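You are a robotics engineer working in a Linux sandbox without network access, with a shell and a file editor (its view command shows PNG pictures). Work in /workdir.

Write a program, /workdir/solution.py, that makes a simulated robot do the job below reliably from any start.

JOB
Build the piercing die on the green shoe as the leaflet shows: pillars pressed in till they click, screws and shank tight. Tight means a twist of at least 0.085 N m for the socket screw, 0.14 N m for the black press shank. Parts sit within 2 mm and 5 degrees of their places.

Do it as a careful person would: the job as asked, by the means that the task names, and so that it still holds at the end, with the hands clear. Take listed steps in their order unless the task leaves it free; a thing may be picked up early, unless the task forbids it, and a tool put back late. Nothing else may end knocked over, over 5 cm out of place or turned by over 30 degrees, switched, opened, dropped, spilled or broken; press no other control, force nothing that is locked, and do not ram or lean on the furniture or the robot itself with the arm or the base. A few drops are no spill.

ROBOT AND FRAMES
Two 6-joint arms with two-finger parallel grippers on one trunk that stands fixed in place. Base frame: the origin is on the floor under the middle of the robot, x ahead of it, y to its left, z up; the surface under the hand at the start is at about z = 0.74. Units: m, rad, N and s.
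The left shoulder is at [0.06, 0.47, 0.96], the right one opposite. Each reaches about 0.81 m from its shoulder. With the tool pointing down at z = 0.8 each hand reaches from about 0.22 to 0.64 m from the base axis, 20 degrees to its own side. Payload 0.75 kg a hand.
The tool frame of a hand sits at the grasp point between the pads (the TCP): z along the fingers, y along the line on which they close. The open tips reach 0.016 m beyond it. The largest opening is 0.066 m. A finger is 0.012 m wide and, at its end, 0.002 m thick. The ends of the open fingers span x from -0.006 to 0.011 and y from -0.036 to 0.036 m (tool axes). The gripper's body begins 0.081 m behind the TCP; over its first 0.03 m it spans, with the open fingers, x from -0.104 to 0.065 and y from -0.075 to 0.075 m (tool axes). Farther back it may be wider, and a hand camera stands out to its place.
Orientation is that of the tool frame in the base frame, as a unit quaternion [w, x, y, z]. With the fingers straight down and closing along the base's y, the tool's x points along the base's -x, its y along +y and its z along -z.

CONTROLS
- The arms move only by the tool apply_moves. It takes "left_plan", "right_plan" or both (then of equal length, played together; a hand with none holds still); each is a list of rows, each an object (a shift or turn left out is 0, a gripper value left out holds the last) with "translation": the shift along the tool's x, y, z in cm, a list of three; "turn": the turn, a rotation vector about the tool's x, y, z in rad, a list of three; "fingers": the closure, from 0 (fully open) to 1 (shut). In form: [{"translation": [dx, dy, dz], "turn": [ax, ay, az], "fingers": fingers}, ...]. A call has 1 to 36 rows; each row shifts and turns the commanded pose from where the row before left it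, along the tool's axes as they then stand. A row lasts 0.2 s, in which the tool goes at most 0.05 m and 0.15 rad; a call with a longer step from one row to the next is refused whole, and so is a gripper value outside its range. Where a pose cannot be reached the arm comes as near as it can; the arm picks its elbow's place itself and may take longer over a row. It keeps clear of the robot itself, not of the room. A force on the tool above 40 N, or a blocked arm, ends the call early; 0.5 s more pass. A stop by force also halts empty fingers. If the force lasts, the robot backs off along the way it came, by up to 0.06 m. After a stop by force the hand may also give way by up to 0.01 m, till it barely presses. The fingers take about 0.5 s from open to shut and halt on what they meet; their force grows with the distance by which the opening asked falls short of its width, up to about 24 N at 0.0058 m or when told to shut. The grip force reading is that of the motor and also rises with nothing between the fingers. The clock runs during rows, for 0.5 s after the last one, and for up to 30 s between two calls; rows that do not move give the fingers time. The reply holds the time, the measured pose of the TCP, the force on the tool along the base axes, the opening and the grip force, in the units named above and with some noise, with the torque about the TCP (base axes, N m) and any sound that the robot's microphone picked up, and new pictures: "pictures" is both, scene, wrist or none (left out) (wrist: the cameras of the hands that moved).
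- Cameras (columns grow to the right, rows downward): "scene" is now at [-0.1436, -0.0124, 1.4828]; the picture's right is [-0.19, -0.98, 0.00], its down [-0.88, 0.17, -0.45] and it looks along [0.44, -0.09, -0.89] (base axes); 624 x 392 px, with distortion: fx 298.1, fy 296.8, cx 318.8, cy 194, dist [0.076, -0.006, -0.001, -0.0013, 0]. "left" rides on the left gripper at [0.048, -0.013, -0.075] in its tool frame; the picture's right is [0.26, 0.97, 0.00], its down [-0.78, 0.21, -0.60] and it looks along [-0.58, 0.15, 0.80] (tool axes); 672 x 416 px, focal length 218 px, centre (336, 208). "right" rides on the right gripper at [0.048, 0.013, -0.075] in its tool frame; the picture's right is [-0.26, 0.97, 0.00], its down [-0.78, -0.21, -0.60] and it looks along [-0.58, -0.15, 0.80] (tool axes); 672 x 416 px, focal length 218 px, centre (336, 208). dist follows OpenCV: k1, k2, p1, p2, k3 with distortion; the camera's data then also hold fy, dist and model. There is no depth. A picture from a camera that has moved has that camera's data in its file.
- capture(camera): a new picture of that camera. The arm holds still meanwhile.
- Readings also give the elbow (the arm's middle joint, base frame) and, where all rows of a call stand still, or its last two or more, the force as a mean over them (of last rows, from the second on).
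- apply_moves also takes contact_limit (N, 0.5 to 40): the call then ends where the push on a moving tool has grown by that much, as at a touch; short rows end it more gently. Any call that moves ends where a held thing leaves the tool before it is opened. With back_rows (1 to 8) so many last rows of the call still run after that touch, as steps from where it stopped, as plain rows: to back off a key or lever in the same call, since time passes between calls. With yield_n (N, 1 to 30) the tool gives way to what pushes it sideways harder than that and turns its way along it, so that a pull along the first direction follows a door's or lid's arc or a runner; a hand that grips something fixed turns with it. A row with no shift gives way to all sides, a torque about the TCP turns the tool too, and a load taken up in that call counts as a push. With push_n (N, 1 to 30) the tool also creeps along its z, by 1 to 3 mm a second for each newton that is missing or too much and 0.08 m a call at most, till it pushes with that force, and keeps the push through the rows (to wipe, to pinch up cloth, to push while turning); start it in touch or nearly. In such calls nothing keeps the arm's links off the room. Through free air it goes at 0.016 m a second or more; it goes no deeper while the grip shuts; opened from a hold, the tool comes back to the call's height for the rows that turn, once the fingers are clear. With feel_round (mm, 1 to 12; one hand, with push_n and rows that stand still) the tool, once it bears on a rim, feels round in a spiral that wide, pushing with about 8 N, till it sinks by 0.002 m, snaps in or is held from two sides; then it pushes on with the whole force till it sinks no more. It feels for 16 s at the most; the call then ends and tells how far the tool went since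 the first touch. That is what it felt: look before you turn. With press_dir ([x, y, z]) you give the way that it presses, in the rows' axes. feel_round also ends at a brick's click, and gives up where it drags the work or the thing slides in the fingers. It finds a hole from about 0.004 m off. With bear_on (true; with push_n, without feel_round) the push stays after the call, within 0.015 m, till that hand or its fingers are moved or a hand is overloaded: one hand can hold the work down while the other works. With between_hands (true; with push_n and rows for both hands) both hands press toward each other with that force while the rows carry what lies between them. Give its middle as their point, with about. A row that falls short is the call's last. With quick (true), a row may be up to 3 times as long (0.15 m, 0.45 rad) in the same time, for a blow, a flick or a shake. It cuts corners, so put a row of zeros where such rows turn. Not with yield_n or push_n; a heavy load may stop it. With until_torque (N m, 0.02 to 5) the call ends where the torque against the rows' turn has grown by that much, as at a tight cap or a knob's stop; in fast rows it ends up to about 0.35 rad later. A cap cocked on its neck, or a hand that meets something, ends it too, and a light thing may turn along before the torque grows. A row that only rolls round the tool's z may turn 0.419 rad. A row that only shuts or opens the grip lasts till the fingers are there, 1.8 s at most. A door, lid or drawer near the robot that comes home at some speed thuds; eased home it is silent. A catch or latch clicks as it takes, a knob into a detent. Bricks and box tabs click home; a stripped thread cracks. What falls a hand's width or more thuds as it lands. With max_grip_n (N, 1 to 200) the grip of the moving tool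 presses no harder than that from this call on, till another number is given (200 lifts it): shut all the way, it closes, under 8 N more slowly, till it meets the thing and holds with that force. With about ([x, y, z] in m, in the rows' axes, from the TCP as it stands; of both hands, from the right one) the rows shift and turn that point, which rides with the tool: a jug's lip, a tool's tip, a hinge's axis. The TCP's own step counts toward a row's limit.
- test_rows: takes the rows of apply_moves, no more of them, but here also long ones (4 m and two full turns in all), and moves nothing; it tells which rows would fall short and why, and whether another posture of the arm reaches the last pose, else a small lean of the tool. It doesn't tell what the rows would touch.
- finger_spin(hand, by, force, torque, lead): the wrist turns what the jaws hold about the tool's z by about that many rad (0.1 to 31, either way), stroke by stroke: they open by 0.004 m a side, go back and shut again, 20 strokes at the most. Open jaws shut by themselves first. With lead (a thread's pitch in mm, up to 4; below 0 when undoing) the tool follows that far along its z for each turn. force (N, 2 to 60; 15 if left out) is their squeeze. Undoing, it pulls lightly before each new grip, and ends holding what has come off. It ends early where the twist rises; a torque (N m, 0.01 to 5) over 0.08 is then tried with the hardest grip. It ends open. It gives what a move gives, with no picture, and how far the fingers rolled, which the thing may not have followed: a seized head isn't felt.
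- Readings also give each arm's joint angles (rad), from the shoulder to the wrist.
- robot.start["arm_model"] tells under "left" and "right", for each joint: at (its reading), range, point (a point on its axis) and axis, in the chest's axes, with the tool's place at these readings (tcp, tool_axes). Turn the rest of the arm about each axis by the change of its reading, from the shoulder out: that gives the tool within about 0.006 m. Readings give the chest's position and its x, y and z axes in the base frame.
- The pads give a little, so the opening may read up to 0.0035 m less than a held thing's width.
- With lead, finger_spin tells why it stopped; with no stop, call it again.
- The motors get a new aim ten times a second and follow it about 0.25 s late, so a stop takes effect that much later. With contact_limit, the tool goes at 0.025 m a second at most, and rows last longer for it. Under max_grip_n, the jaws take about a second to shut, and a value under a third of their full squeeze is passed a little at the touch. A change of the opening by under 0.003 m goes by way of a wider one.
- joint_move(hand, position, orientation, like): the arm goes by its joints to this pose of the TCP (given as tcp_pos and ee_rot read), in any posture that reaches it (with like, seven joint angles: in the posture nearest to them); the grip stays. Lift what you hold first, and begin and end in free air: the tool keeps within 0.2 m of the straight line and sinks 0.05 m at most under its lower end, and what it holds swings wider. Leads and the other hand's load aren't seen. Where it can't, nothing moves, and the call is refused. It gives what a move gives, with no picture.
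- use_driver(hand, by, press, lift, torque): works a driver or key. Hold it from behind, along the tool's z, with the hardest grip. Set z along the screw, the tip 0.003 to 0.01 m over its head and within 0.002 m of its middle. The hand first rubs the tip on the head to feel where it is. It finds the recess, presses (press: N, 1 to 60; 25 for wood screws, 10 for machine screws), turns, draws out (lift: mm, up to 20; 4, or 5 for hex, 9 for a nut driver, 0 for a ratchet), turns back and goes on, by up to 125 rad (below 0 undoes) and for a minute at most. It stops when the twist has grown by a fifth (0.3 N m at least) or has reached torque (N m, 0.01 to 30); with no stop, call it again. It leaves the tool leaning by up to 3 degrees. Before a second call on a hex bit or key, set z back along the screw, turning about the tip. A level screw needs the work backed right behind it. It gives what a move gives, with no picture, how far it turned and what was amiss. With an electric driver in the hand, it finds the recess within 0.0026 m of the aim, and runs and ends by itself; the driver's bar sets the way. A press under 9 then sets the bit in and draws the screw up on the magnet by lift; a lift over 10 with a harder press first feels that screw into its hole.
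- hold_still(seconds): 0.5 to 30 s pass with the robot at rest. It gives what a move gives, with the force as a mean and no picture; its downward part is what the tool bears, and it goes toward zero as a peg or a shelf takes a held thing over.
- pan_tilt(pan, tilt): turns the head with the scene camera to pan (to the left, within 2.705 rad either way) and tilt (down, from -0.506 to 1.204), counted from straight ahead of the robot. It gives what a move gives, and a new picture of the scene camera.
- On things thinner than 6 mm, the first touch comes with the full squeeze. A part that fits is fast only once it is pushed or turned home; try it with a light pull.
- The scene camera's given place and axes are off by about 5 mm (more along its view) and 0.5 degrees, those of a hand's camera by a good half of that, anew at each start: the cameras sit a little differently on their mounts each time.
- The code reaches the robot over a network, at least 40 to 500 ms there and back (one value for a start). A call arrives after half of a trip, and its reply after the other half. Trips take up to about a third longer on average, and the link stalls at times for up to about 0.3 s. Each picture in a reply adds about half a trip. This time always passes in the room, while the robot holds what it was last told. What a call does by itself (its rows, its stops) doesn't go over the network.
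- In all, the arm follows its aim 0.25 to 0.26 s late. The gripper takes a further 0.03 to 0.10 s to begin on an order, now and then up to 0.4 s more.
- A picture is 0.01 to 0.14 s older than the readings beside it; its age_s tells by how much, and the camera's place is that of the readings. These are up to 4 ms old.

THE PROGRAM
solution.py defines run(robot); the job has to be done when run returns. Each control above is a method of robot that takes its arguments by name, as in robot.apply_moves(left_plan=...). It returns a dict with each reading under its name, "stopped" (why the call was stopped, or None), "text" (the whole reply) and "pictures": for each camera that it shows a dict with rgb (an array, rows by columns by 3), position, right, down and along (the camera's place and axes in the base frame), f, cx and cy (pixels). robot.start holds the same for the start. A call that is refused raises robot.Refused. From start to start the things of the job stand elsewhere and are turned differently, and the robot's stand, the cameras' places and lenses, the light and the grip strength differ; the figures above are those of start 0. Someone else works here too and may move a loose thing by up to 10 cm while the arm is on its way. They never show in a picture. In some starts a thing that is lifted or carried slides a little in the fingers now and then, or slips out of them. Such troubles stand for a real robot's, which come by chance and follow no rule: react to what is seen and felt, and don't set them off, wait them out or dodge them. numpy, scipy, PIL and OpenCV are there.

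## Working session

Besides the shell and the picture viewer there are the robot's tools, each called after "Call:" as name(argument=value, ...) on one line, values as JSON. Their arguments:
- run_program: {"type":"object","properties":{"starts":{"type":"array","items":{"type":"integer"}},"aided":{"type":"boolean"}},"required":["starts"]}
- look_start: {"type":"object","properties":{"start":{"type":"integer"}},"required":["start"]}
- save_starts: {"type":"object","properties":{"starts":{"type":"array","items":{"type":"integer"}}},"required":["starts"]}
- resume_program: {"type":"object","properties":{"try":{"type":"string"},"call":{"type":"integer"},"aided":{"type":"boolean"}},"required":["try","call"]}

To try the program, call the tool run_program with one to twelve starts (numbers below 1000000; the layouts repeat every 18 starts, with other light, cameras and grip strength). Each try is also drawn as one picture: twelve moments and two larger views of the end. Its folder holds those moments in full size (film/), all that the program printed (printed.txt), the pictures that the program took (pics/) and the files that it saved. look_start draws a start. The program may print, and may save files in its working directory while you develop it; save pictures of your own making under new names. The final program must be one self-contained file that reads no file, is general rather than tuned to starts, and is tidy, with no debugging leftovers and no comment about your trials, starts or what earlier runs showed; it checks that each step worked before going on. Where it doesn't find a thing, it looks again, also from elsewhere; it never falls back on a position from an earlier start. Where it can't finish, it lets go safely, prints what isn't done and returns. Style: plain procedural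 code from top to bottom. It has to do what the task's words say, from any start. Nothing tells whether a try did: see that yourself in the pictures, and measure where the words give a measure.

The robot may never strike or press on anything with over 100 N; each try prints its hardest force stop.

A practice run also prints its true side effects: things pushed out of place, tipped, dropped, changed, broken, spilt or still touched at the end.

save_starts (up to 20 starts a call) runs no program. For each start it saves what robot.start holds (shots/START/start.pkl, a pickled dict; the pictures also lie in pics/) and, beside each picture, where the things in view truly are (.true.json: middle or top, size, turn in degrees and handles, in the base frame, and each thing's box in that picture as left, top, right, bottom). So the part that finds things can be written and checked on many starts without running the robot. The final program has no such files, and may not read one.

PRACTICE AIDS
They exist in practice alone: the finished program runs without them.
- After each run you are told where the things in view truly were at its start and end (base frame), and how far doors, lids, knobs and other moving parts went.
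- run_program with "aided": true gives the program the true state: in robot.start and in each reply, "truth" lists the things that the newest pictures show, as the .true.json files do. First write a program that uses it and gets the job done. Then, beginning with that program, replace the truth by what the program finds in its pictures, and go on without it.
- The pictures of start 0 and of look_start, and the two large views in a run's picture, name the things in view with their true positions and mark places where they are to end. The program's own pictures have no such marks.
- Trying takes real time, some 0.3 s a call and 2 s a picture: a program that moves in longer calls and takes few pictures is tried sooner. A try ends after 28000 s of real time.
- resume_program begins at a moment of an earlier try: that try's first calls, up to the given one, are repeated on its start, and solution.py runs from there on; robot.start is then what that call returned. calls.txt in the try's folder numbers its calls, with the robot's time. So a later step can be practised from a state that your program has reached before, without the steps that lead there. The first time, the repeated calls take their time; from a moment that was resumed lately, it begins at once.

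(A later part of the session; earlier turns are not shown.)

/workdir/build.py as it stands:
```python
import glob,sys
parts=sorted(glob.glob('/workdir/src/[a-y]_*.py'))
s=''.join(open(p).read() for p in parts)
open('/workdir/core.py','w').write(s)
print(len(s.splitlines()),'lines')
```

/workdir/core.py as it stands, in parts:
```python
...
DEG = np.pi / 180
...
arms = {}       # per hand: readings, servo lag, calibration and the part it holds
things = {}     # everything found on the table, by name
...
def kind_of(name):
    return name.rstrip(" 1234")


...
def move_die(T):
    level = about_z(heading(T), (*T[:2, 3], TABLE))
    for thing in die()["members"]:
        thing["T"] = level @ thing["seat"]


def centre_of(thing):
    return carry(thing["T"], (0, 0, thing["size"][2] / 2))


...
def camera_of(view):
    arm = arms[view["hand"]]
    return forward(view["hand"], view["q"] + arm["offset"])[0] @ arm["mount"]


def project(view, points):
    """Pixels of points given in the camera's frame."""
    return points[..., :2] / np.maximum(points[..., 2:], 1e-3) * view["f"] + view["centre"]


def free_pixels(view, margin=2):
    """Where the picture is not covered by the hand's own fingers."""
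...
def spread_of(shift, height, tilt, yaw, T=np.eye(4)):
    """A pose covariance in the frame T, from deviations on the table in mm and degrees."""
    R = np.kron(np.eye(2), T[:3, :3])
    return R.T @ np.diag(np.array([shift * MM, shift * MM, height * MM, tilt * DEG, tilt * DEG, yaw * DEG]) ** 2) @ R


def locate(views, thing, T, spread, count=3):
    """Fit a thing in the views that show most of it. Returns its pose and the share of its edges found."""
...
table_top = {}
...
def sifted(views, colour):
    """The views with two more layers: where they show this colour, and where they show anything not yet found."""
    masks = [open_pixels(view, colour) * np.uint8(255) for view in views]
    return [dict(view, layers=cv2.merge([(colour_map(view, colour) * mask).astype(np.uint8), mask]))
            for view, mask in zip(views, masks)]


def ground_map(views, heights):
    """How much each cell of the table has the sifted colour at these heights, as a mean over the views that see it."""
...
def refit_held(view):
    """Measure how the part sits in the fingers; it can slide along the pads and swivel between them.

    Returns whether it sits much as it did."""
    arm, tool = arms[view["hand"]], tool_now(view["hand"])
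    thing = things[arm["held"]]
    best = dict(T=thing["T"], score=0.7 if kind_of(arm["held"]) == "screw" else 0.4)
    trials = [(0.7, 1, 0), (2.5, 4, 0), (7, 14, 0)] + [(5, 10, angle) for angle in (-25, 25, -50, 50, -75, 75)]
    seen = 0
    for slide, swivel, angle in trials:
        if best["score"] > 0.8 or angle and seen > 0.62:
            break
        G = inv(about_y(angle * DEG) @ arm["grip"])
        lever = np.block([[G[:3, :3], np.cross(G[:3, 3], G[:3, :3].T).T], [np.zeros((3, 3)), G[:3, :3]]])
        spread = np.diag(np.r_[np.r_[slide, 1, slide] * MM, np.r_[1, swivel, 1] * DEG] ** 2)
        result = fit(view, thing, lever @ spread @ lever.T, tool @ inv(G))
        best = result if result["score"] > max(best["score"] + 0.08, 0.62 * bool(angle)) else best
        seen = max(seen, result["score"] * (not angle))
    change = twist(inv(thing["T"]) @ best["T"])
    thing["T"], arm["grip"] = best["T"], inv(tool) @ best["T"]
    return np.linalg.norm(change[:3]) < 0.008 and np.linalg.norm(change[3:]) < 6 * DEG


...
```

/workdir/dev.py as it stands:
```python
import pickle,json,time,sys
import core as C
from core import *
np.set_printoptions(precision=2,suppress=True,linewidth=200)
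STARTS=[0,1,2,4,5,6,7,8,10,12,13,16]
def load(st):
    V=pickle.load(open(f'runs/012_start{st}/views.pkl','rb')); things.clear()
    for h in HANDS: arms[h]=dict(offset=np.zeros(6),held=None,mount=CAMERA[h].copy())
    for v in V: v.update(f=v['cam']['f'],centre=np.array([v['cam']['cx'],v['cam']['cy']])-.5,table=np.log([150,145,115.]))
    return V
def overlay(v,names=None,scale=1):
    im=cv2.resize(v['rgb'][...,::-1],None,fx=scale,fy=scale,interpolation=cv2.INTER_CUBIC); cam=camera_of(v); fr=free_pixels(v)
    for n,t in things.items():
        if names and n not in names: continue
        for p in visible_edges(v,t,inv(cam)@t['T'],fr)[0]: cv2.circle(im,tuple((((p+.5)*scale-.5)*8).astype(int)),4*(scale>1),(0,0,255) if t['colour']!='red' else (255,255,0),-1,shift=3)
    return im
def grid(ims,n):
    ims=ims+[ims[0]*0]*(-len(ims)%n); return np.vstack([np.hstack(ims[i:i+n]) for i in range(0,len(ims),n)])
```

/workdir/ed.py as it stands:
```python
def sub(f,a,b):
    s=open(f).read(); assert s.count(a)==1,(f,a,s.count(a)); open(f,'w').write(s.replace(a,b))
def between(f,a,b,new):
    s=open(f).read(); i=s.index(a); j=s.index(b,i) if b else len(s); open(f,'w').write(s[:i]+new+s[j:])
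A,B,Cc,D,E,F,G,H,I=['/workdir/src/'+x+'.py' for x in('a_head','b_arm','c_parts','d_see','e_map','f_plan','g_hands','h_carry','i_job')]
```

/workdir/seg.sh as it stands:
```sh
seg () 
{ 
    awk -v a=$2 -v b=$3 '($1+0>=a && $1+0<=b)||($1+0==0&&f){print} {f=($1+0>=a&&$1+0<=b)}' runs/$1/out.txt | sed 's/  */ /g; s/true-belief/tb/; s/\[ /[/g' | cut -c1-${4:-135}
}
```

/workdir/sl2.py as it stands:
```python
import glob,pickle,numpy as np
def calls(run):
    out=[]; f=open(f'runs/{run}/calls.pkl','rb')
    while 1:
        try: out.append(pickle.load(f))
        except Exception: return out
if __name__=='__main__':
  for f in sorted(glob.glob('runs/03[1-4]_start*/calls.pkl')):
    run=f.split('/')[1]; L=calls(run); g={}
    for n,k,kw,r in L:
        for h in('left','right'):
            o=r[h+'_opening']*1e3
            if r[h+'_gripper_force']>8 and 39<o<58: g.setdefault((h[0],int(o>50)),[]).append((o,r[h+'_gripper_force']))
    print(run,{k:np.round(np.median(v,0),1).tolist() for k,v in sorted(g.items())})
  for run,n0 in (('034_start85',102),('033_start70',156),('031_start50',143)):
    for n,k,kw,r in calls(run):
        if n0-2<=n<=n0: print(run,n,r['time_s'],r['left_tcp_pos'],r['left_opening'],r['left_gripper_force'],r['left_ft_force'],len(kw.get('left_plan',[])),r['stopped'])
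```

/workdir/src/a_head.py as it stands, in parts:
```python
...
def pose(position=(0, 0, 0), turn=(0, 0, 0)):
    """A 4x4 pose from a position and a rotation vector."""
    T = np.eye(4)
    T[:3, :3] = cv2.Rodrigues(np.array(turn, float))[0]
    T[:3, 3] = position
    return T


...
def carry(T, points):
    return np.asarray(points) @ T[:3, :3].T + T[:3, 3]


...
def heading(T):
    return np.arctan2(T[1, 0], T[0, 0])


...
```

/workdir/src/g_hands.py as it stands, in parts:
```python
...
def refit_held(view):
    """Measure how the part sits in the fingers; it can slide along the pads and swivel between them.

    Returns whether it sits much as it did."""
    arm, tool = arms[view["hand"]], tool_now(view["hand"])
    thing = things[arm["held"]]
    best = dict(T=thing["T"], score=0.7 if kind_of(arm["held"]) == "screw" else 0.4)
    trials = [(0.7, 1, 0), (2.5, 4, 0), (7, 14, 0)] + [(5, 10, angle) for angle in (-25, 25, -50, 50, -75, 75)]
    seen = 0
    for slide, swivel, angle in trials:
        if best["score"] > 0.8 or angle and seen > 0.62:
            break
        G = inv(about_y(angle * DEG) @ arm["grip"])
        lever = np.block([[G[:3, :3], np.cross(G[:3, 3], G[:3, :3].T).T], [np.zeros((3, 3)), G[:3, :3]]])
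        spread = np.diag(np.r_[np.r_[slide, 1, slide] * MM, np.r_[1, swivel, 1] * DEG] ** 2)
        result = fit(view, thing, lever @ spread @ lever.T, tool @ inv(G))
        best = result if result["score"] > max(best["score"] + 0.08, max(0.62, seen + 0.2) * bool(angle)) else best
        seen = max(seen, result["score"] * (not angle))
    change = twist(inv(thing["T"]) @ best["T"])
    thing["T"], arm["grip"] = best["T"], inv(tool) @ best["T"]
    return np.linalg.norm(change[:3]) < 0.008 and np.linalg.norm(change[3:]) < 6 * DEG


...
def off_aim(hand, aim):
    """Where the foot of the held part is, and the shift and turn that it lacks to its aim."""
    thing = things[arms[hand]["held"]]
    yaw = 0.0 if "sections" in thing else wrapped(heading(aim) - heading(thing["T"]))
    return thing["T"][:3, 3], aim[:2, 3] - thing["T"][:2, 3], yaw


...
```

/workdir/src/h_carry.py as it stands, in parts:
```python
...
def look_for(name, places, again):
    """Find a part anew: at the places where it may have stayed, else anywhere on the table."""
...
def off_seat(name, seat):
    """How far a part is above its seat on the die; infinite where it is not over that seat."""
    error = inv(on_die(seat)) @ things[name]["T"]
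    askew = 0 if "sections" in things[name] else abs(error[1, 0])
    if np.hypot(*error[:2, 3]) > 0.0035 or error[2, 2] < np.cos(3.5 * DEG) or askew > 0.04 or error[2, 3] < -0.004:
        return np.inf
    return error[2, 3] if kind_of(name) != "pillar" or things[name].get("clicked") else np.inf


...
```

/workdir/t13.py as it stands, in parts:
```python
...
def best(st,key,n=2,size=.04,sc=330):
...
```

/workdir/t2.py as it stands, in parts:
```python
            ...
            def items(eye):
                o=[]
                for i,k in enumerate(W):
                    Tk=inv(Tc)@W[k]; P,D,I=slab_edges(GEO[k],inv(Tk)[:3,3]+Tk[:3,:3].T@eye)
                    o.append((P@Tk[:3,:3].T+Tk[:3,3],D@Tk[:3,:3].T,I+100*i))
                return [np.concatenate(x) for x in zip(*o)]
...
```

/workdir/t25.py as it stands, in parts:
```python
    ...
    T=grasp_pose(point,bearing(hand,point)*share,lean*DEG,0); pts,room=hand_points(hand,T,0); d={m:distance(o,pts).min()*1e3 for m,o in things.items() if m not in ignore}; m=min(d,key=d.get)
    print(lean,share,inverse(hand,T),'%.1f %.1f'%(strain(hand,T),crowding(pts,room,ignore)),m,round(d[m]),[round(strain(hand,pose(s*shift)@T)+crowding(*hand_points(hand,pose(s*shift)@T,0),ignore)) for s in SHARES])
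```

```bash
cd /workdir && for s in 75 77 79 81 82 85; do echo == $s; grep -E "DROP|found|not seen|no hand|slipped|did not|no longer|not go|thud|lost|STATE" runs/034_start$s/out.txt | cut -c1-170; done
```

```text
== 75
  30  119  == STATE mapped
  92  293  == STATE step 0 die plate
 103  318    DROP die plate 0.48
die plate slipped out of the fingers
not seen: die plate
not seen: die plate
    look_for(name, places, lost - 1)
    if again>1: raise SystemExit('lost for good')
SystemExit: lost for good
== 77
  30  115  == STATE mapped
  77  252  == STATE step 0 die plate
 102  301  == STATE step 1 stripper
 110  315    DROP stripper 0.95
stripper slipped out of the fingers
 144  444    found stripper [362. -30. 783.] tilt 5 true-belief [-3.9  4.4 -0.1] z[0.772, 0.795] tilt 5 yaw -95.0
 168  490  == STATE step 2 screw
 175  516    DROP screw 2 0.67
 177  521    # apply_moves None ['heard: thud']
screw 2 slipped out of the fingers
 209  645    found screw 2 [ 516. -157.  757.] tilt 0 true-belief [-1.8  6.9 -0.5] z[0.74, 0.774] tilt 0 yaw 51.0
 288  814  == STATE step 3 screw
 302  853    DROP screw 1 0.82
screw 1 slipped out of the fingers
 335  981    found screw 1 [431. -69. 744.] tilt 86 true-belief [-1.9  5.7 -0.3] z[0.736, 0.751] tilt 85 yaw -73.0
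screw 1 did not come between the fingers
 393 1186    found screw 1 [579. 272. 744.] tilt 86 true-belief [-207.2 -247.3   27.5] z[0.755, 0.789] tilt 0 yaw 32.0
no hand can get at screw 1
 421 1318    found screw 1 [573. 283. 745.] tilt 86 true-belief [-201.3 -258.3   27.1] z[0.755, 0.789] tilt 0 yaw 32.0
no hand can get at screw 1
 449 1450    found screw 1 [580. 266. 745.] tilt 86 true-belief [-207.7 -241.4   27.4] z[0.755, 0.789] tilt 0 yaw 32.0
no hand can get at screw 1
 477 1585    found screw 1 [606. 215. 744.] tilt 86 true-belief [-234.3 -190.2   28. ] z[0.755, 0.789] tilt 0 yaw 32.0
no hand can get at screw 1
 505 1718    found screw 1 [639. 155. 745.] tilt 86 true-belief [-266.7 -129.8   27.4] z[0.755, 0.789] tilt 0 yaw 32.0
no hand can get at screw 1
 533 1852    found screw 1 [583. 263. 745.] tilt 86 true-belief [-210.7 -238.2   27. ] z[0.755, 0.789] tilt 0 yaw 32.0
no hand can get at screw 1
 533 1852  == STATE end
== 79
  30  115  == STATE mapped
  70  235  == STATE step 0 die plate
  96  292  == STATE step 1 stripper
 119  334  == STATE step 2 screw
 130  380    DROP screw 2 0.59
screw 2 slipped out of the fingers
 164  506    found screw 2 [439. -23. 757.] tilt 0 true-belief [-4.1 -2.8 -0.3] z[0.74, 0.774] tilt 0 yaw -110.0
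 236  658  == STATE step 3 screw
 246  691    DROP screw 1 0.44
screw 1 slipped out of the fingers
 280  819    found screw 1 [ 517. -305.  757.] tilt 0 true-belief [-7.  -1.8 -0. ] z[0.74, 0.774] tilt 0 yaw -28.0
 361  977  == STATE step 4 pillar
 372 1016    DROP pillar 1 0.78
 374 1022    # apply_moves None ['heard: thud']
pillar 1 slipped out of the fingers
 406 1146    found pillar 1 [438. 181. 751.] tilt 92 true-belief [-3.2 -4.1 -0.5] z[0.731, 0.769] tilt 93 yaw -169.0
 465 1303  == STATE step 5 pillar
 476 1338    DROP pillar 2 0.28
pillar 2 slipped out of the fingers
 509 1462    found pillar 2 [508. 334. 819.] tilt 0 true-belief [-3.3 -2.9 -0.2] z[0.763, 0.874] tilt 0 yaw -94.0
 530 1509  == STATE step 6 spring
 540 1539    DROP spring 1 0.44
 542 1544    # apply_moves None ['heard: thud']
spring 1 slipped out of the fingers
not seen: spring 1
 601 1779    found spring 1 [394. 506. 753.] tilt 90 true-belief [-2.6 -4.2 -0.2] z[0.737, 0.769] tilt 90 yaw -127.0
 633 1854  == STATE step 7 spring
 640 1874    DROP spring 2 0.68
 642 1880    # apply_moves None ['heard: thud']
spring 2 slipped out of the fingers
 673 2001    found spring 2 [262. 206. 753.] tilt 90 true-belief [-2.9 -2.7 -0. ] z[0.737, 0.769] tilt 90 yaw 0.0
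 704 2064  == STATE step 8 punch plate
 715 2095    DROP punch plate 0.45
 717 2100    # apply_moves None ['heard: thud']
punch plate slipped out of the fingers
not seen: punch plate
not seen: punch plate
    look_for(name, places, lost - 1)
    if again>1: raise SystemExit('lost for good')
SystemExit: lost for good
== 81
  30  123  == STATE mapped
  95  314  == STATE step 0 die plate
 120  369  == STATE step 1 stripper
 141  417  == STATE step 2 screw
 213  607  == STATE step 3 screw
 281  767  == STATE step 4 pillar
 292  806    DROP pillar 1 0.80
 294  813    # apply_moves None ['heard: thud']
pillar 1 slipped out of the fingers
not seen: pillar 1
 354 1072    found pillar 1 [437.  89. 751.] tilt 93 true-belief [ 0.  -2.1 -0.5] z[0.731, 0.77] tilt 93 yaw -169.0
 380 1151  == STATE step 5 pillar
 390 1178    DROP pillar 2 0.73
 392 1183    # apply_moves None ['heard: thud']
pillar 2 slipped out of the fingers
 423 1314    found pillar 2 [459. 142. 795.] tilt 0 true-belief [-0.1 -2.2 -0.4] z[0.74, 0.85] tilt 0 yaw -128.0
 445 1374  == STATE step 6 spring
 455 1410    DROP spring 1 0.56
 457 1418    # apply_moves None ['heard: thud']
spring 1 slipped out of the fingers
 488 1548    found spring 1 [ 549. -235.  753.] tilt 90 true-belief [-3.  -3.1  0. ] z[0.735, 0.771] tilt 90 yaw -171.0
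no hand can get at spring 1
 516 1677    found spring 1 [ 549. -235.  753.] tilt 90 true-belief [-3.2 -3.2 -0.2] z[0.735, 0.771] tilt 90 yaw -171.0
no hand can get at spring 1
 544 1806    found spring 1 [ 549. -235.  753.] tilt 90 true-belief [-3.  -3.  -0.3] z[0.735, 0.771] tilt 90 yaw -171.0
no hand can get at spring 1
 572 1935    found spring 1 [ 549. -235.  753.] tilt 90 true-belief [-3.1 -3.  -0.2] z[0.735, 0.771] tilt 90 yaw -171.0
no hand can get at spring 1
 600 2064    found spring 1 [ 549. -235.  753.] tilt 90 true-belief [-3.4 -2.9 -0. ] z[0.735, 0.771] tilt 90 yaw -171.0
no hand can get at spring 1
 628 2191    found spring 1 [ 549. -235.  753.] tilt 90 true-belief [-3.2 -3.  -0.1] z[0.735, 0.771] tilt 90 yaw -171.0
no hand can get at spring 1
 656 2319    found spring 1 [ 549. -235.  753.] tilt 90 true-belief [-3.1 -2.9 -0.2] z[0.735, 0.771] tilt 90 yaw -171.0
no hand can get at spring 1
 684 2447    found spring 1 [ 549. -235.  753.] tilt 90 true-belief [-3.1 -3.  -0.3] z[0.735, 0.771] tilt 90 yaw -171.0
no hand can get at spring 1
 684 2447  == STATE end
== 82
  30  119  == STATE mapped
 141  410  == STATE step 0 die plate
 164  458  == STATE step 1 stripper
 186  498  == STATE step 2 screw
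 254  653  == STATE step 3 screw
 330  820  == STATE step 4 pillar
 356  890  == STATE step 5 pillar
 380  939  == STATE step 6 spring
 390  974    DROP spring 1 0.73
 392  982    # apply_moves None ['heard: thud']
spring 1 slipped out of the fingers
 423 1107    found spring 1 [ 576. -111.  753.] tilt 90 true-belief [-0.8  2.7 -0.2] z[0.739, 0.767] tilt 90 yaw -152.0
no hand can get at spring 1
 451 1233    found spring 1 [ 576. -111.  752.] tilt 90 true-belief [-0.9  3.   0.9] z[0.739, 0.767] tilt 90 yaw -152.0
no hand can get at spring 1
 479 1359    found spring 1 [ 576. -111.  753.] tilt 90 true-belief [-0.5  2.7  0.2] z[0.739, 0.767] tilt 90 yaw -152.0
no hand can get at spring 1
 507 1485    found spring 1 [ 576. -112.  752.] tilt 90 true-belief [-0.9  3.7  1.3] z[0.739, 0.767] tilt 90 yaw -152.0
no hand can get at spring 1
 535 1610    found spring 1 [ 576. -111.  753.] tilt 90 true-belief [-0.6  2.6 -0.1] z[0.739, 0.767] tilt 90 yaw -152.0
no hand can get at spring 1
 563 1736    found spring 1 [ 575. -111.  753.] tilt 90 true-belief [-0.2  2.5 -0.1] z[0.739, 0.767] tilt 90 yaw -152.0
no hand can get at spring 1
 591 1861    found spring 1 [ 576. -111.  752.] tilt 90 true-belief [-0.5  2.7  0.9] z[0.739, 0.767] tilt 90 yaw -152.0
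no hand can get at spring 1
 619 1987    found spring 1 [ 576. -111.  754.] tilt 90 true-belief [-0.5  2.7 -0.7] z[0.739, 0.767] tilt 90 yaw -152.0
no hand can get at spring 1
 619 1987  == STATE end
== 85
  30  114  == STATE mapped
  70  235  == STATE step 0 die plate
  94  284  == STATE step 1 stripper
stripper slipped out of the fingers
not seen: stripper
not seen: stripper
    look_for(name, places, lost - 1)
    if again>1: raise SystemExit('lost for good')
SystemExit: lost for good
```

```bash
cd /workdir && . seg.sh; seg 034_start79 406 417 170; seg 034_start79 428 438 170; seg 034_start77 335 365 170
```

```text
 406 1146 found pillar 1 [438. 181. 751.] tilt 92 tb [-3.2 -4.1 -0.5] z[0.731, 0.769] tilt 93 yaw -169.0
 406 1146 pick_up pillar 1 left c10.7 lean -60
 409 1170 fit pillar 1 s0.60 n151 [0. -0.4 -0.2 -0.1 -0. 0. ] tb [-3.3 -3.7 -0.3] z[0.731, 0.769] tilt 93 yaw -169.0
 409 1170 = settle 1.9
 412 1177 draw_out left [453. 127.8 752.7]
 413 1179 = move [-92.8 102.8 30.7] tilt 87.6 F[10. -5. -11.] tz0.22 o15.2
 414 1180 held pillar 1 0.64 0.64 0.64 [0.1 -0.3 0.3 -0.2 -0.1 -0. ] tb [-3.3 -3.1 -0.5] z[0.749, 0.787] tilt 93 yaw -169.0
 414 1180 set_down left [83. 0. 5.5] True
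 417 1190 held pillar 1 0.63 0.73 0.73 [-1.2 -1. -4.3 0.2 0.5 -0. ] tb [-4.5 -2.2 -0. ] z[0.778, 0.889] tilt 0 yaw 19.0
 417 1190 fit die s0.61 n157 [-0.3 0.3 0.1] tb [-3.9 -3.3 11. ] z
 417 1190 feed left [346.9 -44.7 745.5] 16.5
 428 1218 = move [84.1 -0.2 5.5] tilt 0.9 F[0. -0. -8.] tz-0.20 o15.2
 428 1218 = feed 0.0
 428 1218 press_home left
 428 1218 = press_home True
 432 1223 fit die s0.81 n364 [0.4 -0.3 -0.3] tb [-4.3 -3. 11. ] z
 432 1223 fit pillar 1 s0.69 n127 [0.1 -0.2 4.1 0. -0.7 0. ] tb [-4.5 -2.3 -4.6] z[0.745, 0.855] tilt 0 yaw 20.0
 432 1223 = off_seat 4.1
 432 1223 pick_up pillar 1 right c0.0 lean 0
 438 1251 fit pillar 1 s0.79 n133 [-0.2 -0.1 -0.2 -0.2 0.1 -0.1] tb [-4.2 -2.4 -4.4] z[0.745, 0.855] tilt 0 yaw 20.0
 438 1251 = settle 2.2
 335 981 found screw 1 [431. -69. 744.] tilt 86 tb [-1.9 5.7 -0.3] z[0.736, 0.751] tilt 85 yaw -73.0
 335 981 pick_up screw 1 right c19.5 lean 85 spare
 338 1013 fit screw 1 s0.64 n100 [0.1 -0.3 0.1 -0.6 -0. 0. ] tb [-2. 5.8 -0.4] z[0.736, 0.751] tilt 85 yaw -73.0
 339 1015 = settle 2.2
 342 1020 draw_out right [414.8 -73.1 743.2]
 343 1021 = move [31.7 67.4 22.7] tilt 85.4 F[11. 10. -6.] tz-0.01 o8.3
 344 1022 held screw 1 0.53 0.59 0.59 0.72 0.62 0.81 [3.7 -1.9 -19.9 -1.5 -23.5 -1.2] tb [-4. 6.5 12.8] z[0.756, 0.771] tilt 84 yaw -74.0
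 344 1022 set_down right [360. -428.7 743. ] False
 347 1033 held screw 1 0.86 [-0.2 -0.2 -0. -0.7 -0.1 0.1] tb [4.9 0.1 12.8] z[0.766, 0.788] tilt 109 yaw 175.0
 347 1033 feed right [360. -428.7 743. ] 0.0
 349 1036 = trim [391.9 29.1 5.9] tilt 86.3 F[-6. 3. 4.] tz-0.06 o8.3
 350 1038 = dip 5.9 [391.3 25.4 1.2] tilt 86.5 F[-4. 1. 5.] tz-0.05 o8.3
 350 1038 = feed -1.8
 354 1043 fit screw 1 s0.65 n77 [-1.9 -1.4 -0.1 -0.1 0.1 0. ] tb [2.9 3.9 -0.1] z[0.736, 0.751] tilt 85 yaw -179.0
 354 1043 pick_up screw 1 right c6.3 lean -40
 357 1056 fit screw 1 s0.68 n51 [0.1 0.1 -0.1 -0.1 0. -0. ] tb [2.8 3.8 0. ] z[0.736, 0.751] tilt 85 yaw -179.0
 357 1056 = settle 1.6
 360 1061 = holds NO 0.0
screw 1 did not come between the fingers
 363 1066 look_for screw 1 0
 363 1066 survey 0
```

```bash
cd /workdir && python - <<'E'
import glob,re
for f in sorted(glob.glob('runs/03[134]_start*/out.txt')):
    for l in open(f):
        m=re.search(r' held (.*?) ((?:[01]\.\d\d )+)\[',l)
        if m:
            sc=[float(x) for x in m.group(2).split()]
            if max(sc[:3])<.62: print(f.split('/')[1],l.strip()[:170])
E
```

```text
031_start39 543 1251    held punch 4 0.45 0.51 0.33 [-5.2 -6.8  1.9  0.2  8.9  0. ] true-belief [-9.6  5.7 -1.4] z[0.843, 0.897] tilt 0 yaw -148.0
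031_start39 567 1304    held punch 4 0.58 0.57 0.42 [-0.   0.9  0.1  0.3 -0.4  0. ] true-belief [-11.2   1.4  -0.5] z[0.842, 0.896] tilt 0 yaw -132.0
031_start39 596 1358    held punch 4 0.59 0.38 0.51 [ 0.1  0.3 -0.1  0.  -0.3  0. ] true-belief [-11.1   1.5  -0.9] z[0.841, 0.895] tilt 1 yaw -133.0
031_start45 536 1380    held punch 4 0.49 0.41 0.26 [-0.1 -0.2 -0.   0.2  0.1  0. ] true-belief [-1.3 -1.9 -0.3] z[0.844, 0.898] tilt 1 yaw -171.0
031_start45 563 1432    held punch 4 0.52 0.33 0.45 [0.3 0.2 0.2 0.  0.  0. ] true-belief [-1.6 -1.2  0.1] z[0.844, 0.898] tilt 0 yaw -170.0
031_start45 566 1438    held punch 4 0.56 0.36 0.27 [ 0.2  0.4 -0.   0.  -0.3  0. ] true-belief [-1.5 -1.6 -0. ] z[0.846, 0.9] tilt 0 yaw -169.0
031_start45 588 1486    held punch 4 0.49 0.41 0.46 [-0.2 -0.3  0.1  0.2  0.4  0. ] true-belief [-0.3 -0.9 -1. ] z[0.841, 0.895] tilt 1 yaw -169.0
031_start45 591 1492    held punch 4 0.50 0.38 0.34 [ 0.6  0.3 -0.  -0.3 -0.3  0. ] true-belief [-0.7 -0.2 -0.7] z[0.841, 0.895] tilt 1 yaw -168.0
031_start45 615 1540    held punch 4 0.44 0.43 0.34 [0. 0. 0. 0. 0. 0.] true-belief [-0.4  0.1  0.4] z[0.841, 0.895] tilt 1 yaw -168.0
031_start45 618 1546    held punch 4 0.50 0.34 0.26 [ 1.   1.6  0.4 -0.3 -0.8  0. ] true-belief [-1.9 -1.1 -0.2] z[0.844, 0.898] tilt 1 yaw -168.0
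031_start45 640 1589    held punch 4 0.47 0.26 0.44 [0. 0. 0. 0. 0. 0.] true-belief [-1.3  0.1 -0.7] z[0.842, 0.896] tilt 0 yaw -169.0
031_start45 643 1595    held punch 4 0.45 0.39 0.41 [0. 0. 0. 0. 0. 0.] true-belief [-1.  -0.4 -1.1] z[0.84, 0.894] tilt 1 yaw -169.0
031_start46 554 1299    held punch 1 0.54 0.52 0.45 [ 0.8 -0.1 -0.1 -0.4 -0.3  0. ] true-belief [ 1.   3.3 -1. ] z[0.841, 0.895] tilt 1 yaw -131.0
031_start46 578 1344    held punch 1 0.55 0.51 0.36 [ 0.9  0.4  0.1 -0.3 -0.5  0. ] true-belief [ 0.7  3.2 -1. ] z[0.84, 0.894] tilt 1 yaw -129.0
031_start46 607 1398    held punch 1 0.55 0.44 0.33 [ 0.7  0.1 -0.  -0.2 -0.2  0. ] true-belief [1.  3.2 0.6] z[0.844, 0.899] tilt 0 yaw -128.0
031_start49 478 1221    held punch 4 0.56 0.58 0.61 [ 0.1  0.1 -0.2 -0.2 -0.2  0. ] true-belief [2.3 1.2 3.5] z[0.846, 0.901] tilt 1 yaw -132.0
031_start49 549 1372    held punch 4 0.56 0.50 0.60 [-0.1 -0.4 -0.1 -0.   0.2  0. ] true-belief [ 3.3  3.  -0.7] z[0.843, 0.897] tilt 1 yaw -160.0
033_start66 356  838    held pillar 1 0.29 0.38 0.38 [0. 0. 0. 0. 0. 0.] true-belief [-2.8  1.7 -0.3] z[0.796, 0.876] tilt 63 yaw -135.0
033_start66 374  869    held pillar 1 0.24 0.31 0.31 [0. 0. 0. 0. 0. 0.] true-belief [-3.2  1.6 -0. ] z[0.803, 0.873] tilt 70 yaw -140.0
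033_start66 393  902    held pillar 1 0.25 0.31 0.28 [0. 0. 0. 0. 0. 0.] true-belief [-3.2  1.7  0.3] z[0.804, 0.873] tilt 70 yaw -140.0
033_start66 413  936    held pillar 1 0.27 0.39 0.37 [0. 0. 0. 0. 0. 0.] true-belief [-2.5  1.7  0.7] z[0.8, 0.878] tilt 64 yaw -136.0
033_start66 433  974    held pillar 1 0.28 0.39 0.40 [0. 0. 0. 0. 0. 0.] true-belief [-3.   0.5  1.4] z[0.799, 0.878] tilt 63 yaw -136.0
033_start66 452 1012    held pillar 1 0.24 0.28 0.35 [0. 0. 0. 0. 0. 0.] true-belief [-2.9 -0.4  2.4] z[0.823, 0.892] tilt 70 yaw -119.0
034_start55 443 1188    held punch 3 0.57 0.55 0.55 0.60 0.28 0.57 0.24 0.44 0.28 [-0.2 -0.1 -0.3  0.5 -0.1 -0. ] true-belief [2.8 0.5 0.6] z[0.796, 0.85] tilt 2 yaw -75.0
034_start77 344 1022    held screw 1 0.53 0.59 0.59 0.72 0.62 0.81 [  3.7  -1.9 -19.9  -1.5 -23.5  -1.2] true-belief [-4.   6.5 12.8] z[0.756, 0.771] tilt 84 yaw -74.0
```

```bash
cd /workdir && python - <<'E'
from ed import *
sub(G,'max(best["score"] + 0.08, max(0.62, seen + 0.2) * bool(angle))','max(best["score"] + 0.08, 0.62 * bool(angle))')
sub(G,'angle and seen > 0.62','angle and seen > 0.45')
sub(H,'''    return error[2, 3] if kind_of(name) != "pillar" or things[name].get("clicked") else np.inf''',
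'''    if kind_of(name) == "pillar":
        return 0 if things[name].get("clicked") else np.inf
    return error[2, 3]''')
E
python build.py; cat > lost.py <<'E'
"""offline test of look_for on logged losses"""
import glob,sys,os,copy
from dev import *
from sl2 import calls
TRUE={'blue plate':'pressure plate','punch':'piercing punch'}
def load_lost(f):
    run=f.split('/')[1]; name,places,a,t,tt,n=pickle.load(open(f,'rb'))
    arms.update(a); things.clear(); things.update(t); table_top.update(tt)
    ns=sorted(int(os.path.basename(g)[:-4]) for g in glob.glob(f'runs/{run}/views/*.pkl')); ns=[k for k in ns if k>n][:24]
    if len(ns)<24: return None
    V=[]
    for k in ns:
        v=pickle.load(open(f'runs/{run}/views/{k}.pkl','rb'))[0]; v['rgb']=cv2.imdecode(v['rgb'],1); V.append(v)
    kind=TRUE.get(kind_of(name),kind_of(name)); tr={}
    for k,_,_,r in calls(run):
        if k in ns:
            for x in r.get('truth',[]):
                if kind in x['name']: tr[x['name'],tuple(np.round(x['centre'],2))]=x
    others=[centre_of(th) for k,th in things.items() if k!=name and kind_of(k)==kind_of(name)]
    tr=[x for x in tr.values() if all(np.linalg.norm(o-x['centre'])>.012 for o in others)]
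    return name,places,V,tr
if __name__=='__main__':
    fs=[f for a in sys.argv[1:] for f in sorted(glob.glob(f'runs/{a}.pkl'))]
    for f in fs:
        L=load_lost(f)
        if not L: continue
        name,places,V,tr=L; C.survey=lambda again:V; t0=time.time()
        try: C.look_for(name,places,0); c=centre_of(things[name]); o='err %s tilt %.0f yaw %.0f'%(np.round(min([(c-x['centre'])*1e3 for x in tr],key=np.linalg.norm,default=c*1e3)),np.arccos(things[name]['T'][2,2])/DEG,heading(things[name]['T'])/DEG)
        except Trouble as e: o=str(e)
        print(f[5:-4],name,[(np.round(np.array(x['centre'])*1e3).astype(int).tolist(),x.get('tilt_deg',x.get('tilt')),x.get('turn_deg',x.get('yaw'))) for x in tr][:2],o,'%.0fs'%(time.time()-t0),flush=True)
E
python lost.py '034_start75/lost_106' '034_start85/lost_102' '034_start79/lost_718' '034_start77/lost_363' '034_start79/lost_543' '034_start81/lost_295' '034_start55/lost_487'
```

```text
1806 lines
034_start75/lost_106 die plate [([311, 212, 766], 1, -83.0)] not seen: die plate 3s
034_start85/lost_102 stripper [([416, 63, 759], 31, -90.0)] not seen: stripper 4s
034_start79/lost_718 punch plate [([269, -199, 765], 0, -76.0)] not seen: punch plate 4s
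034_start77/lost_363 screw 1 [([367, -408, 744], 85, 64.0)] err [212. 680.   1.] tilt 86 yaw -61 9s
034_start79/lost_543 spring 1 [([391, 502, 753], 90, -127.0)] not seen: spring 1 6s
034_start81/lost_295 pillar 1 [([437, 87, 750], 93, -169.0)] not seen: pillar 1 8s
034_start55/lost_487 punch 2 [([576, 221, 786], 85, 9.0)] err [-29.  39. -41.] tilt 85 yaw 103 7s
```

```bash
cd /workdir && cat > lv.py <<'E'
"""best crops of a lost part"""
from lost import *
ims=[]
for a in sys.argv[1:]:
    name,places,V,tr=load_lost(f'runs/{a}.pkl'); c=np.array(tr[0]['centre']); things.pop(name); sc=[]
    for v in V:
        p=carry(inv(camera_of(v)),c); u=project(v,p)
        if p[2]>.03 and 20<u[0]<650 and 20<u[1]<360 and free_pixels(v)[int(u[1]),int(u[0])]: sc.append((p[2]*(1+(np.linalg.norm(u-v['centre'])/400)**2),len(sc),v,u))
    sc.sort(key=lambda x:x[0]); print(a,len(sc),[round(s[0],2) for s in sc[:6]])
    for k in range(4):
        if k<len(sc):
            _,_,v,u=sc[k]; x,y=np.clip(u,[110,80],[672-110,416-80]).astype(int); im=v['rgb'][...,::-1].copy(); cv2.circle(im,tuple(u.astype(int)),2,(0,0,255),-1)
            ims.append(cv2.resize(im[y-80:y+80,x-110:x+110],None,fx=1.6,fy=1.6,interpolation=cv2.INTER_CUBIC))
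        else: ims.append(np.zeros((256,352,3),np.uint8))
cv2.imwrite('v/a.png',grid(ims,4))
E
python lv.py '034_start75/lost_106' '034_start85/lost_102' '034_start79/lost_718' '034_start77/lost_363' '034_start79/lost_543' '034_start81/lost_295'
```

```text
034_start75/lost_106 9 [np.float64(0.24), np.float64(0.25), np.float64(0.26), np.float64(0.31), np.float64(0.31), np.float64(0.36)]
034_start85/lost_102 12 [np.float64(0.23), np.float64(0.27), np.float64(0.28), np.float64(0.28), np.float64(0.29), np.float64(0.29)]
034_start79/lost_718 5 [np.float64(0.27), np.float64(0.3), np.float64(0.3), np.float64(0.41), np.float64(0.54)]
034_start77/lost_363 8 [np.float64(0.31), np.float64(0.36), np.float64(0.37), np.float64(0.39), np.float64(0.41), np.float64(0.45)]
034_start79/lost_543 6 [np.float64(0.35), np.float64(0.43), np.float64(0.46), np.float64(0.48), np.float64(0.51), np.float64(0.61)]
034_start81/lost_295 12 [np.float64(0.27), np.float64(0.29), np.float64(0.3), np.float64(0.3), np.float64(0.31), np.float64(0.32)]
```

View /workdir/v/a.png

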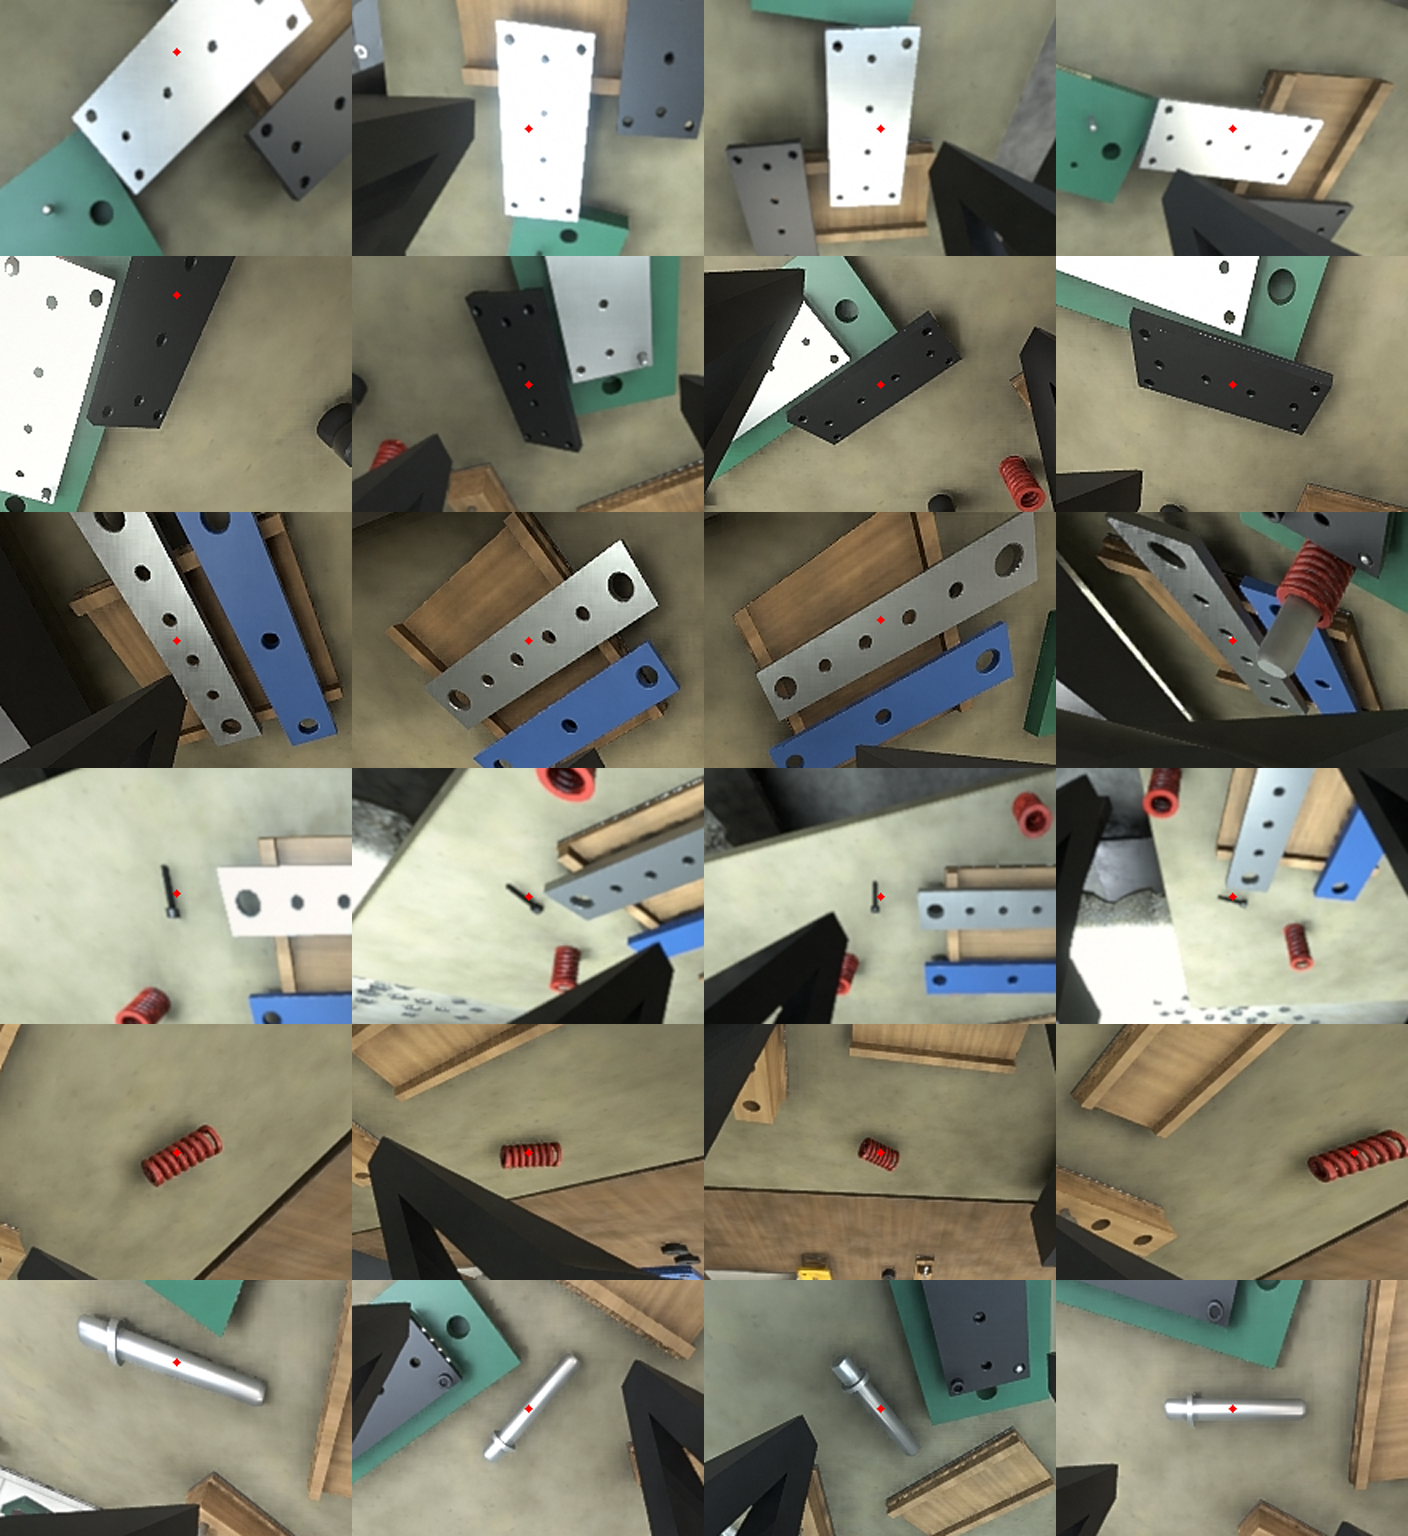

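```bash
cd /workdir && cat > t35.py <<'E'
from lost import *
LEVELS=56
def sifted2(views,colour):
    keep=dict(things)
    grey=("steel","dark","white",None)
    for n in list(things):
        c=things[n]["colour"]
        if not (c==colour or c in grey and colour in grey): things.pop(n)
    try: return sifted(views,"steel" if colour=="dark" and 0 else colour)
    finally: things.clear(); things.update(keep)
def filling(thing):
    length,width,height=thing["size"]
    if "sections" not in thing:
        return np.array([(x*length,y*width,0) for x in np.linspace(-.48,.48,13) for y in np.linspace(-.45,.45,6)])
    return np.array([(.7*r*np.cos(a),.7*r*np.sin(a),z-height/2) for r,lo,hi in thing["sections"] for z in np.arange(lo+.0005,hi,height/16) for a in np.arange(4)*np.pi/2+z*300])
def volume(views,thing):
    table=np.zeros(CELLS[::-1],np.float32)
    cv2.fillConvexPoly(table,((table_top["rim"]-CORNER)/CELL).astype(np.int32),1)
    layers=[ground_map(views,[TABLE+CELL*level]) for level in range(LEVELS)]
    return np.array([(l-cv2.GaussianBlur(l,(0,0),float(thing["size"][1]/CELL)))*table for l in layers])
def worth(grid,thing,middles,R):
    points=middles[:,None]+filling(thing)@R.transpose(0,2,1)
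    cells=np.rint((points-np.r_[CORNER,TABLE])/CELL).astype(int)
    under=np.maximum(-cells[...,2].min(1),0)
    cells=cells.clip(0,np.array(grid.shape[::-1])-1)
    return grid[cells[...,2],cells[...,1],cells[...,0]].mean(1)-0.05*under
def fallen(grid,thing):
    grid=grid.copy(); out=[]
    for _ in range(3):
        cells=np.argwhere(grid>0.5*grid.max()); w=grid[tuple(cells.T)].astype(float)**4
        cells=cells[random.choice(len(cells),8000,p=w/w.sum())]
        middles=np.r_[CORNER,TABLE]+CELL*cells[:,::-1]
        R=Rotation.random(8000,random)
        if "sections" not in thing: R=Rotation.from_euler("xyz",random.normal(size=(8000,3))*[.35,.15,3])
        for scale in 0.7**np.arange(10):
            s=worth(grid,thing,middles,R.as_matrix()); best=np.repeat(np.argsort(-s)[:80],20); noise=scale*random.normal(size=(1600,6))*(np.arange(1600)%20>0)[:,None]
            middles=middles[best]+noise[:,:3]*0.1*thing["size"].max(); R=Rotation.from_rotvec(noise[:,3:]*.25)*R[best]
        T=pose(middles[0],R[0].as_rotvec())@pose((0,0,-thing["size"][2]/2)); out.append((T,s.max()))
        x,y=((middles[0,:2]-CORNER)/CELL).astype(int); r=int(thing["size"].max()/2/CELL)
        grid[:,max(y-r,0):y+r,max(x-r,0):x+r]=0
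    return out
if __name__=='__main__':
  for f in [f for a in sys.argv[1:] for f in sorted(glob.glob(f'runs/{a}.pkl'))]:
    L=load_lost(f)
    if not L: continue
    name,places,V,tr=L; thing=things.pop(name); t0=time.time()
    move_die(locate(V, die(), things["shoe"]["T"], spread_of(3, 0.5, 0.2, 1.5))[0])
    W=sifted2(V,thing['colour']); grid=volume(W,thing); t1=time.time(); F=fallen(grid,thing); t2=time.time()
    print(f[5:-4],name,[(np.round(np.array(x['centre'])*1e3).astype(int).tolist(),x.get('tilt_deg',x.get('tilt')),x.get('turn_deg',x.get('yaw'))) for x in tr][:2],'%.1f %.1f'%(t1-t0,t2-t1))
    for T,s in F:
        T2,sc=locate(V,thing,T,spread_of(3,3,4,4,T),6)
        e=lambda T:'%s tilt %.0f'%(np.round(min([(centre_of(dict(thing,T=T))-x['centre'])*1e3 for x in tr],key=np.linalg.norm,default=np.zeros(3))),np.arccos(T[2,2])/DEG)
        print('    %.2f'%s,e(T),'-> %.2f'%sc,e(T2),flush=True)
E
python t35.py '034_start75/lost_106' '034_start85/lost_102' '034_start79/lost_718' '034_start77/lost_363' '034_start79/lost_543' '034_start81/lost_295' '034_start55/lost_487'
```

```text
034_start75/lost_106 die plate [([311, 212, 766], 1, -83.0)] 10.6 1.3
    0.67 [11. -2.  4.] tilt 3 -> 0.80 [11. -1.  1.] tilt 1
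    0.79 [ -98. -322.   94.] tilt 85 -> 0.22 [ -97. -323.   96.] tilt 84
    0.49 [-102. -196.   11.] tilt 83 -> 0.45 [-101. -197.   11.] tilt 79
034_start85/lost_102 stripper [([416, 63, 759], 31, -90.0)] 9.1 0.8
    0.78 [-4. -3.  3.] tilt 33 -> 0.79 [-3. -3.  0.] tilt 31
    0.79 [-211.  125.   84.] tilt 81 -> 0.23 [-207.  122.   80.] tilt 76
    0.68 [-204.  -62.   36.] tilt 60 -> 0.40 [-194.  -61.   29.] tilt 63
034_start79/lost_718 punch plate [([269, -199, 765], 0, -76.0)] 8.8 1.0
    0.62 [17.  6.  8.] tilt 92 -> 0.38 [33.  9. -1.] tilt 107
    0.45 [366.  33. 108.] tilt 81 -> 0.41 [366.  32. 107.] tilt 82
    0.35 [360. 397. 131.] tilt 82 -> 0.29 [360. 397. 131.] tilt 82
034_start77/lost_363 screw 1 [([367, -408, 744], 85, 64.0)] 8.0 0.5
    0.51 [96. 80. 12.] tilt 110 -> 0.53 [95. 78. 11.] tilt 110
    0.48 [404. 347.  76.] tilt 58 -> 0.57 [404. 348.  74.] tilt 59
    0.48 [103. 120.  17.] tilt 118 -> 0.48 [106. 119.  18.] tilt 118
034_start79/lost_543 spring 1 [([391, 502, 753], 90, -127.0)] 6.1 0.5
    0.55 [-0.  2.  2.] tilt 97 -> 0.76 [2. 3. 0.] tilt 99
    0.34 [ -4. -41.  27.] tilt 128 -> 0.41 [ -1. -35.  30.] tilt 127
    0.26 [-15. -96. 135.] tilt 14 -> 0.37 [ -17. -105.  131.] tilt 26
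034_start81/lost_295 pillar 1 [([437, 87, 750], 93, -169.0)] 6.0 0.6
    0.67 [-1.  2.  2.] tilt 94 -> 0.53 [-1.  1. -1.] tilt 95
    0.51 [ 192. -164.  176.] tilt 10 -> 0.38 [ 186. -163.  171.] tilt 15
    0.49 [-151. -224.  175.] tilt 180 -> 0.37 [-151. -224.  175.] tilt 180
034_start55/lost_487 punch 2 [([576, 221, 786], 85, 9.0)] 8.8 1.0
    0.62 [-341. -206.  109.] tilt 178 -> 0.22 [-341. -206.  109.] tilt 178
    0.60 [-3.  1.  1.] tilt 88 -> 0.57 [-3. -1.  3.] tilt 86
    0.61 [ 137. -362.  -27.] tilt 132 -> 0.27 [ 138. -365.  -28.] tilt 132
```

```bash
cd /workdir && python - <<'E'
from ed import *
f='/workdir/t35.py'
between(f,'def worth(','def fallen(','''def relief():
    heights = np.full(CELLS[::-1], 0, np.float32)
    corners = [carry(thing["T"], thing["hull"]) for name,thing in things.items() if name not in("leaflet","base")]
    for hull in sorted(corners, key=lambda hull: hull[:, 2].max()):
        cv2.fillConvexPoly(heights, cv2.convexHull(((hull[:, :2] - CORNER) / CELL).round().astype(np.int32)), (hull[:, 2].max()-TABLE)/CELL)
    return heights
def worth(grid,thing,middles,R,heights):
    points=middles[:,None]+filling(thing)@R.transpose(0,2,1)
    x,y,z=np.rint((points-np.r_[CORNER,TABLE])/CELL).astype(int).T
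    under=np.maximum(-z.min(0),0)
    x,y=x.clip(0,CELLS[0]-1),y.clip(0,CELLS[1]-1)
    afloat=np.maximum((z-heights[y,x]).min(0)-3,0)
    steep=0 if "sections" in thing else np.maximum(.7-R[:,2,2],0)
    return grid[z.clip(0,LEVELS-1),y,x].mean(0)-0.05*(under+afloat)-steep
''')
sub(f,'s=worth(grid,thing,middles,R.as_matrix())','s=worth(grid,thing,middles,R.as_matrix(),heights)')
sub(f,'''    grid=grid.copy(); out=[]
''','''    grid=grid.copy(); out=[]; heights=relief(); r=int(thing["size"].max()/CELL/2)
    grid*=np.arange(LEVELS)[:,None,None]<cv2.dilate(heights,np.ones((r,r)))+2*r*("sections" in thing)+12
''')
sub(f,'''    for T,s in F:''','''    if tr: c=np.rint((np.array(tr[0]['centre'])-np.r_[CORNER,TABLE])/CELL).astype(int); print('   at truth %.2f'%grid[max(c[2]-1,0):c[2]+2,c[1]-3:c[1]+4,c[0]-3:c[0]+4].max())
    for T,s in F:''')
E
python t35.py '034_start75/lost_106' '034_start85/lost_102' '034_start79/lost_718' '034_start77/lost_363' '034_start79/lost_543' '034_start81/lost_295' '034_start55/lost_487'
```

```text
034_start75/lost_106 die plate [([311, 212, 766], 1, -83.0)] 7.9 0.9
   at truth 0.65
    0.66 [10.  0.  1.] tilt 3 -> 0.78 [11. -1.  1.] tilt 1
    0.26 [ -99. -233.   -3.] tilt 45 -> 0.37 [ -92. -233.  -12.] tilt 63
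    0.23 [369. -39.  -4.] tilt 44 -> 0.53 [368. -28. -16.] tilt 64
034_start85/lost_102 stripper [([416, 63, 759], 31, -90.0)] 9.2 0.9
   at truth 0.76
    0.78 [-3. -3.  4.] tilt 34 -> 0.79 [-3. -3.  0.] tilt 31
    0.30 [-217. -101.    4.] tilt 39 -> 0.48 [-210. -102.   -7.] tilt 55
    0.27 [-209.   92.    5.] tilt 45 -> 0.47 [-207.   91.   -3.] tilt 57
034_start79/lost_718 punch plate [([269, -199, 765], 0, -76.0)] 9.4 1.1
   at truth 0.61
    0.61 [4. 4. 4.] tilt 3 -> 0.88 [ 5.  2. -0.] tilt 0
    0.14 [366. 404.  -7.] tilt 45 -> 0.43 [365. 408. -17.] tilt 59
    0.13 [ 34. 150.  68.] tilt 37 -> 0.33 [ 34. 146.  71.] tilt 40
034_start77/lost_363 screw 1 [([367, -408, 744], 85, 64.0)] 7.1 0.7
   at truth 0.76
    0.51 [97. 83. 13.] tilt 107 -> 0.48 [94. 78. 12.] tilt 108
    0.50 [102. 112.  16.] tilt 63 -> 0.53 [101. 111.  16.] tilt 62
    0.47 [117. 161.  12.] tilt 108 -> 0.00 [117. 161.  12.] tilt 108
034_start79/lost_543 spring 1 [([391, 502, 753], 90, -127.0)] 10.6 1.0
   at truth 0.73
    0.56 [-3.  2.  4.] tilt 60 -> 0.50 [-1.  4.  4.] tilt 57
    0.29 [ -1. -33.  18.] tilt 42 -> 0.43 [  1. -34.  17.] tilt 42
    0.19 [ 7. 20. -8.] tilt 90 -> 0.59 [  5.  14. -14.] tilt 91
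034_start81/lost_295 pillar 1 [([437, 87, 750], 93, -169.0)] 10.4 1.1
   at truth 0.71
    0.67 [-0.  2.  1.] tilt 91 -> 0.61 [-0.  2.  0.] tilt 93
    0.30 [ 305. -238.   47.] tilt 167 -> 0.25 [ 305. -238.   47.] tilt 167
    0.19 [ -39. -401.    9.] tilt 91 -> 0.24 [ -39. -401.    9.] tilt 91
034_start55/lost_487 punch 2 [([576, 221, 786], 85, 9.0)] 9.4 1.0
   at truth 0.72
    0.60 [ 135. -364.  -25.] tilt 133 -> 0.28 [ 136. -365.  -24.] tilt 133
    0.60 [-5.  1.  2.] tilt 77 -> 0.59 [-2. -1.  3.] tilt 76
    0.46 [ 161. -366.  -16.] tilt 10 -> 0.34 [ 160. -365.  -16.] tilt 10
```

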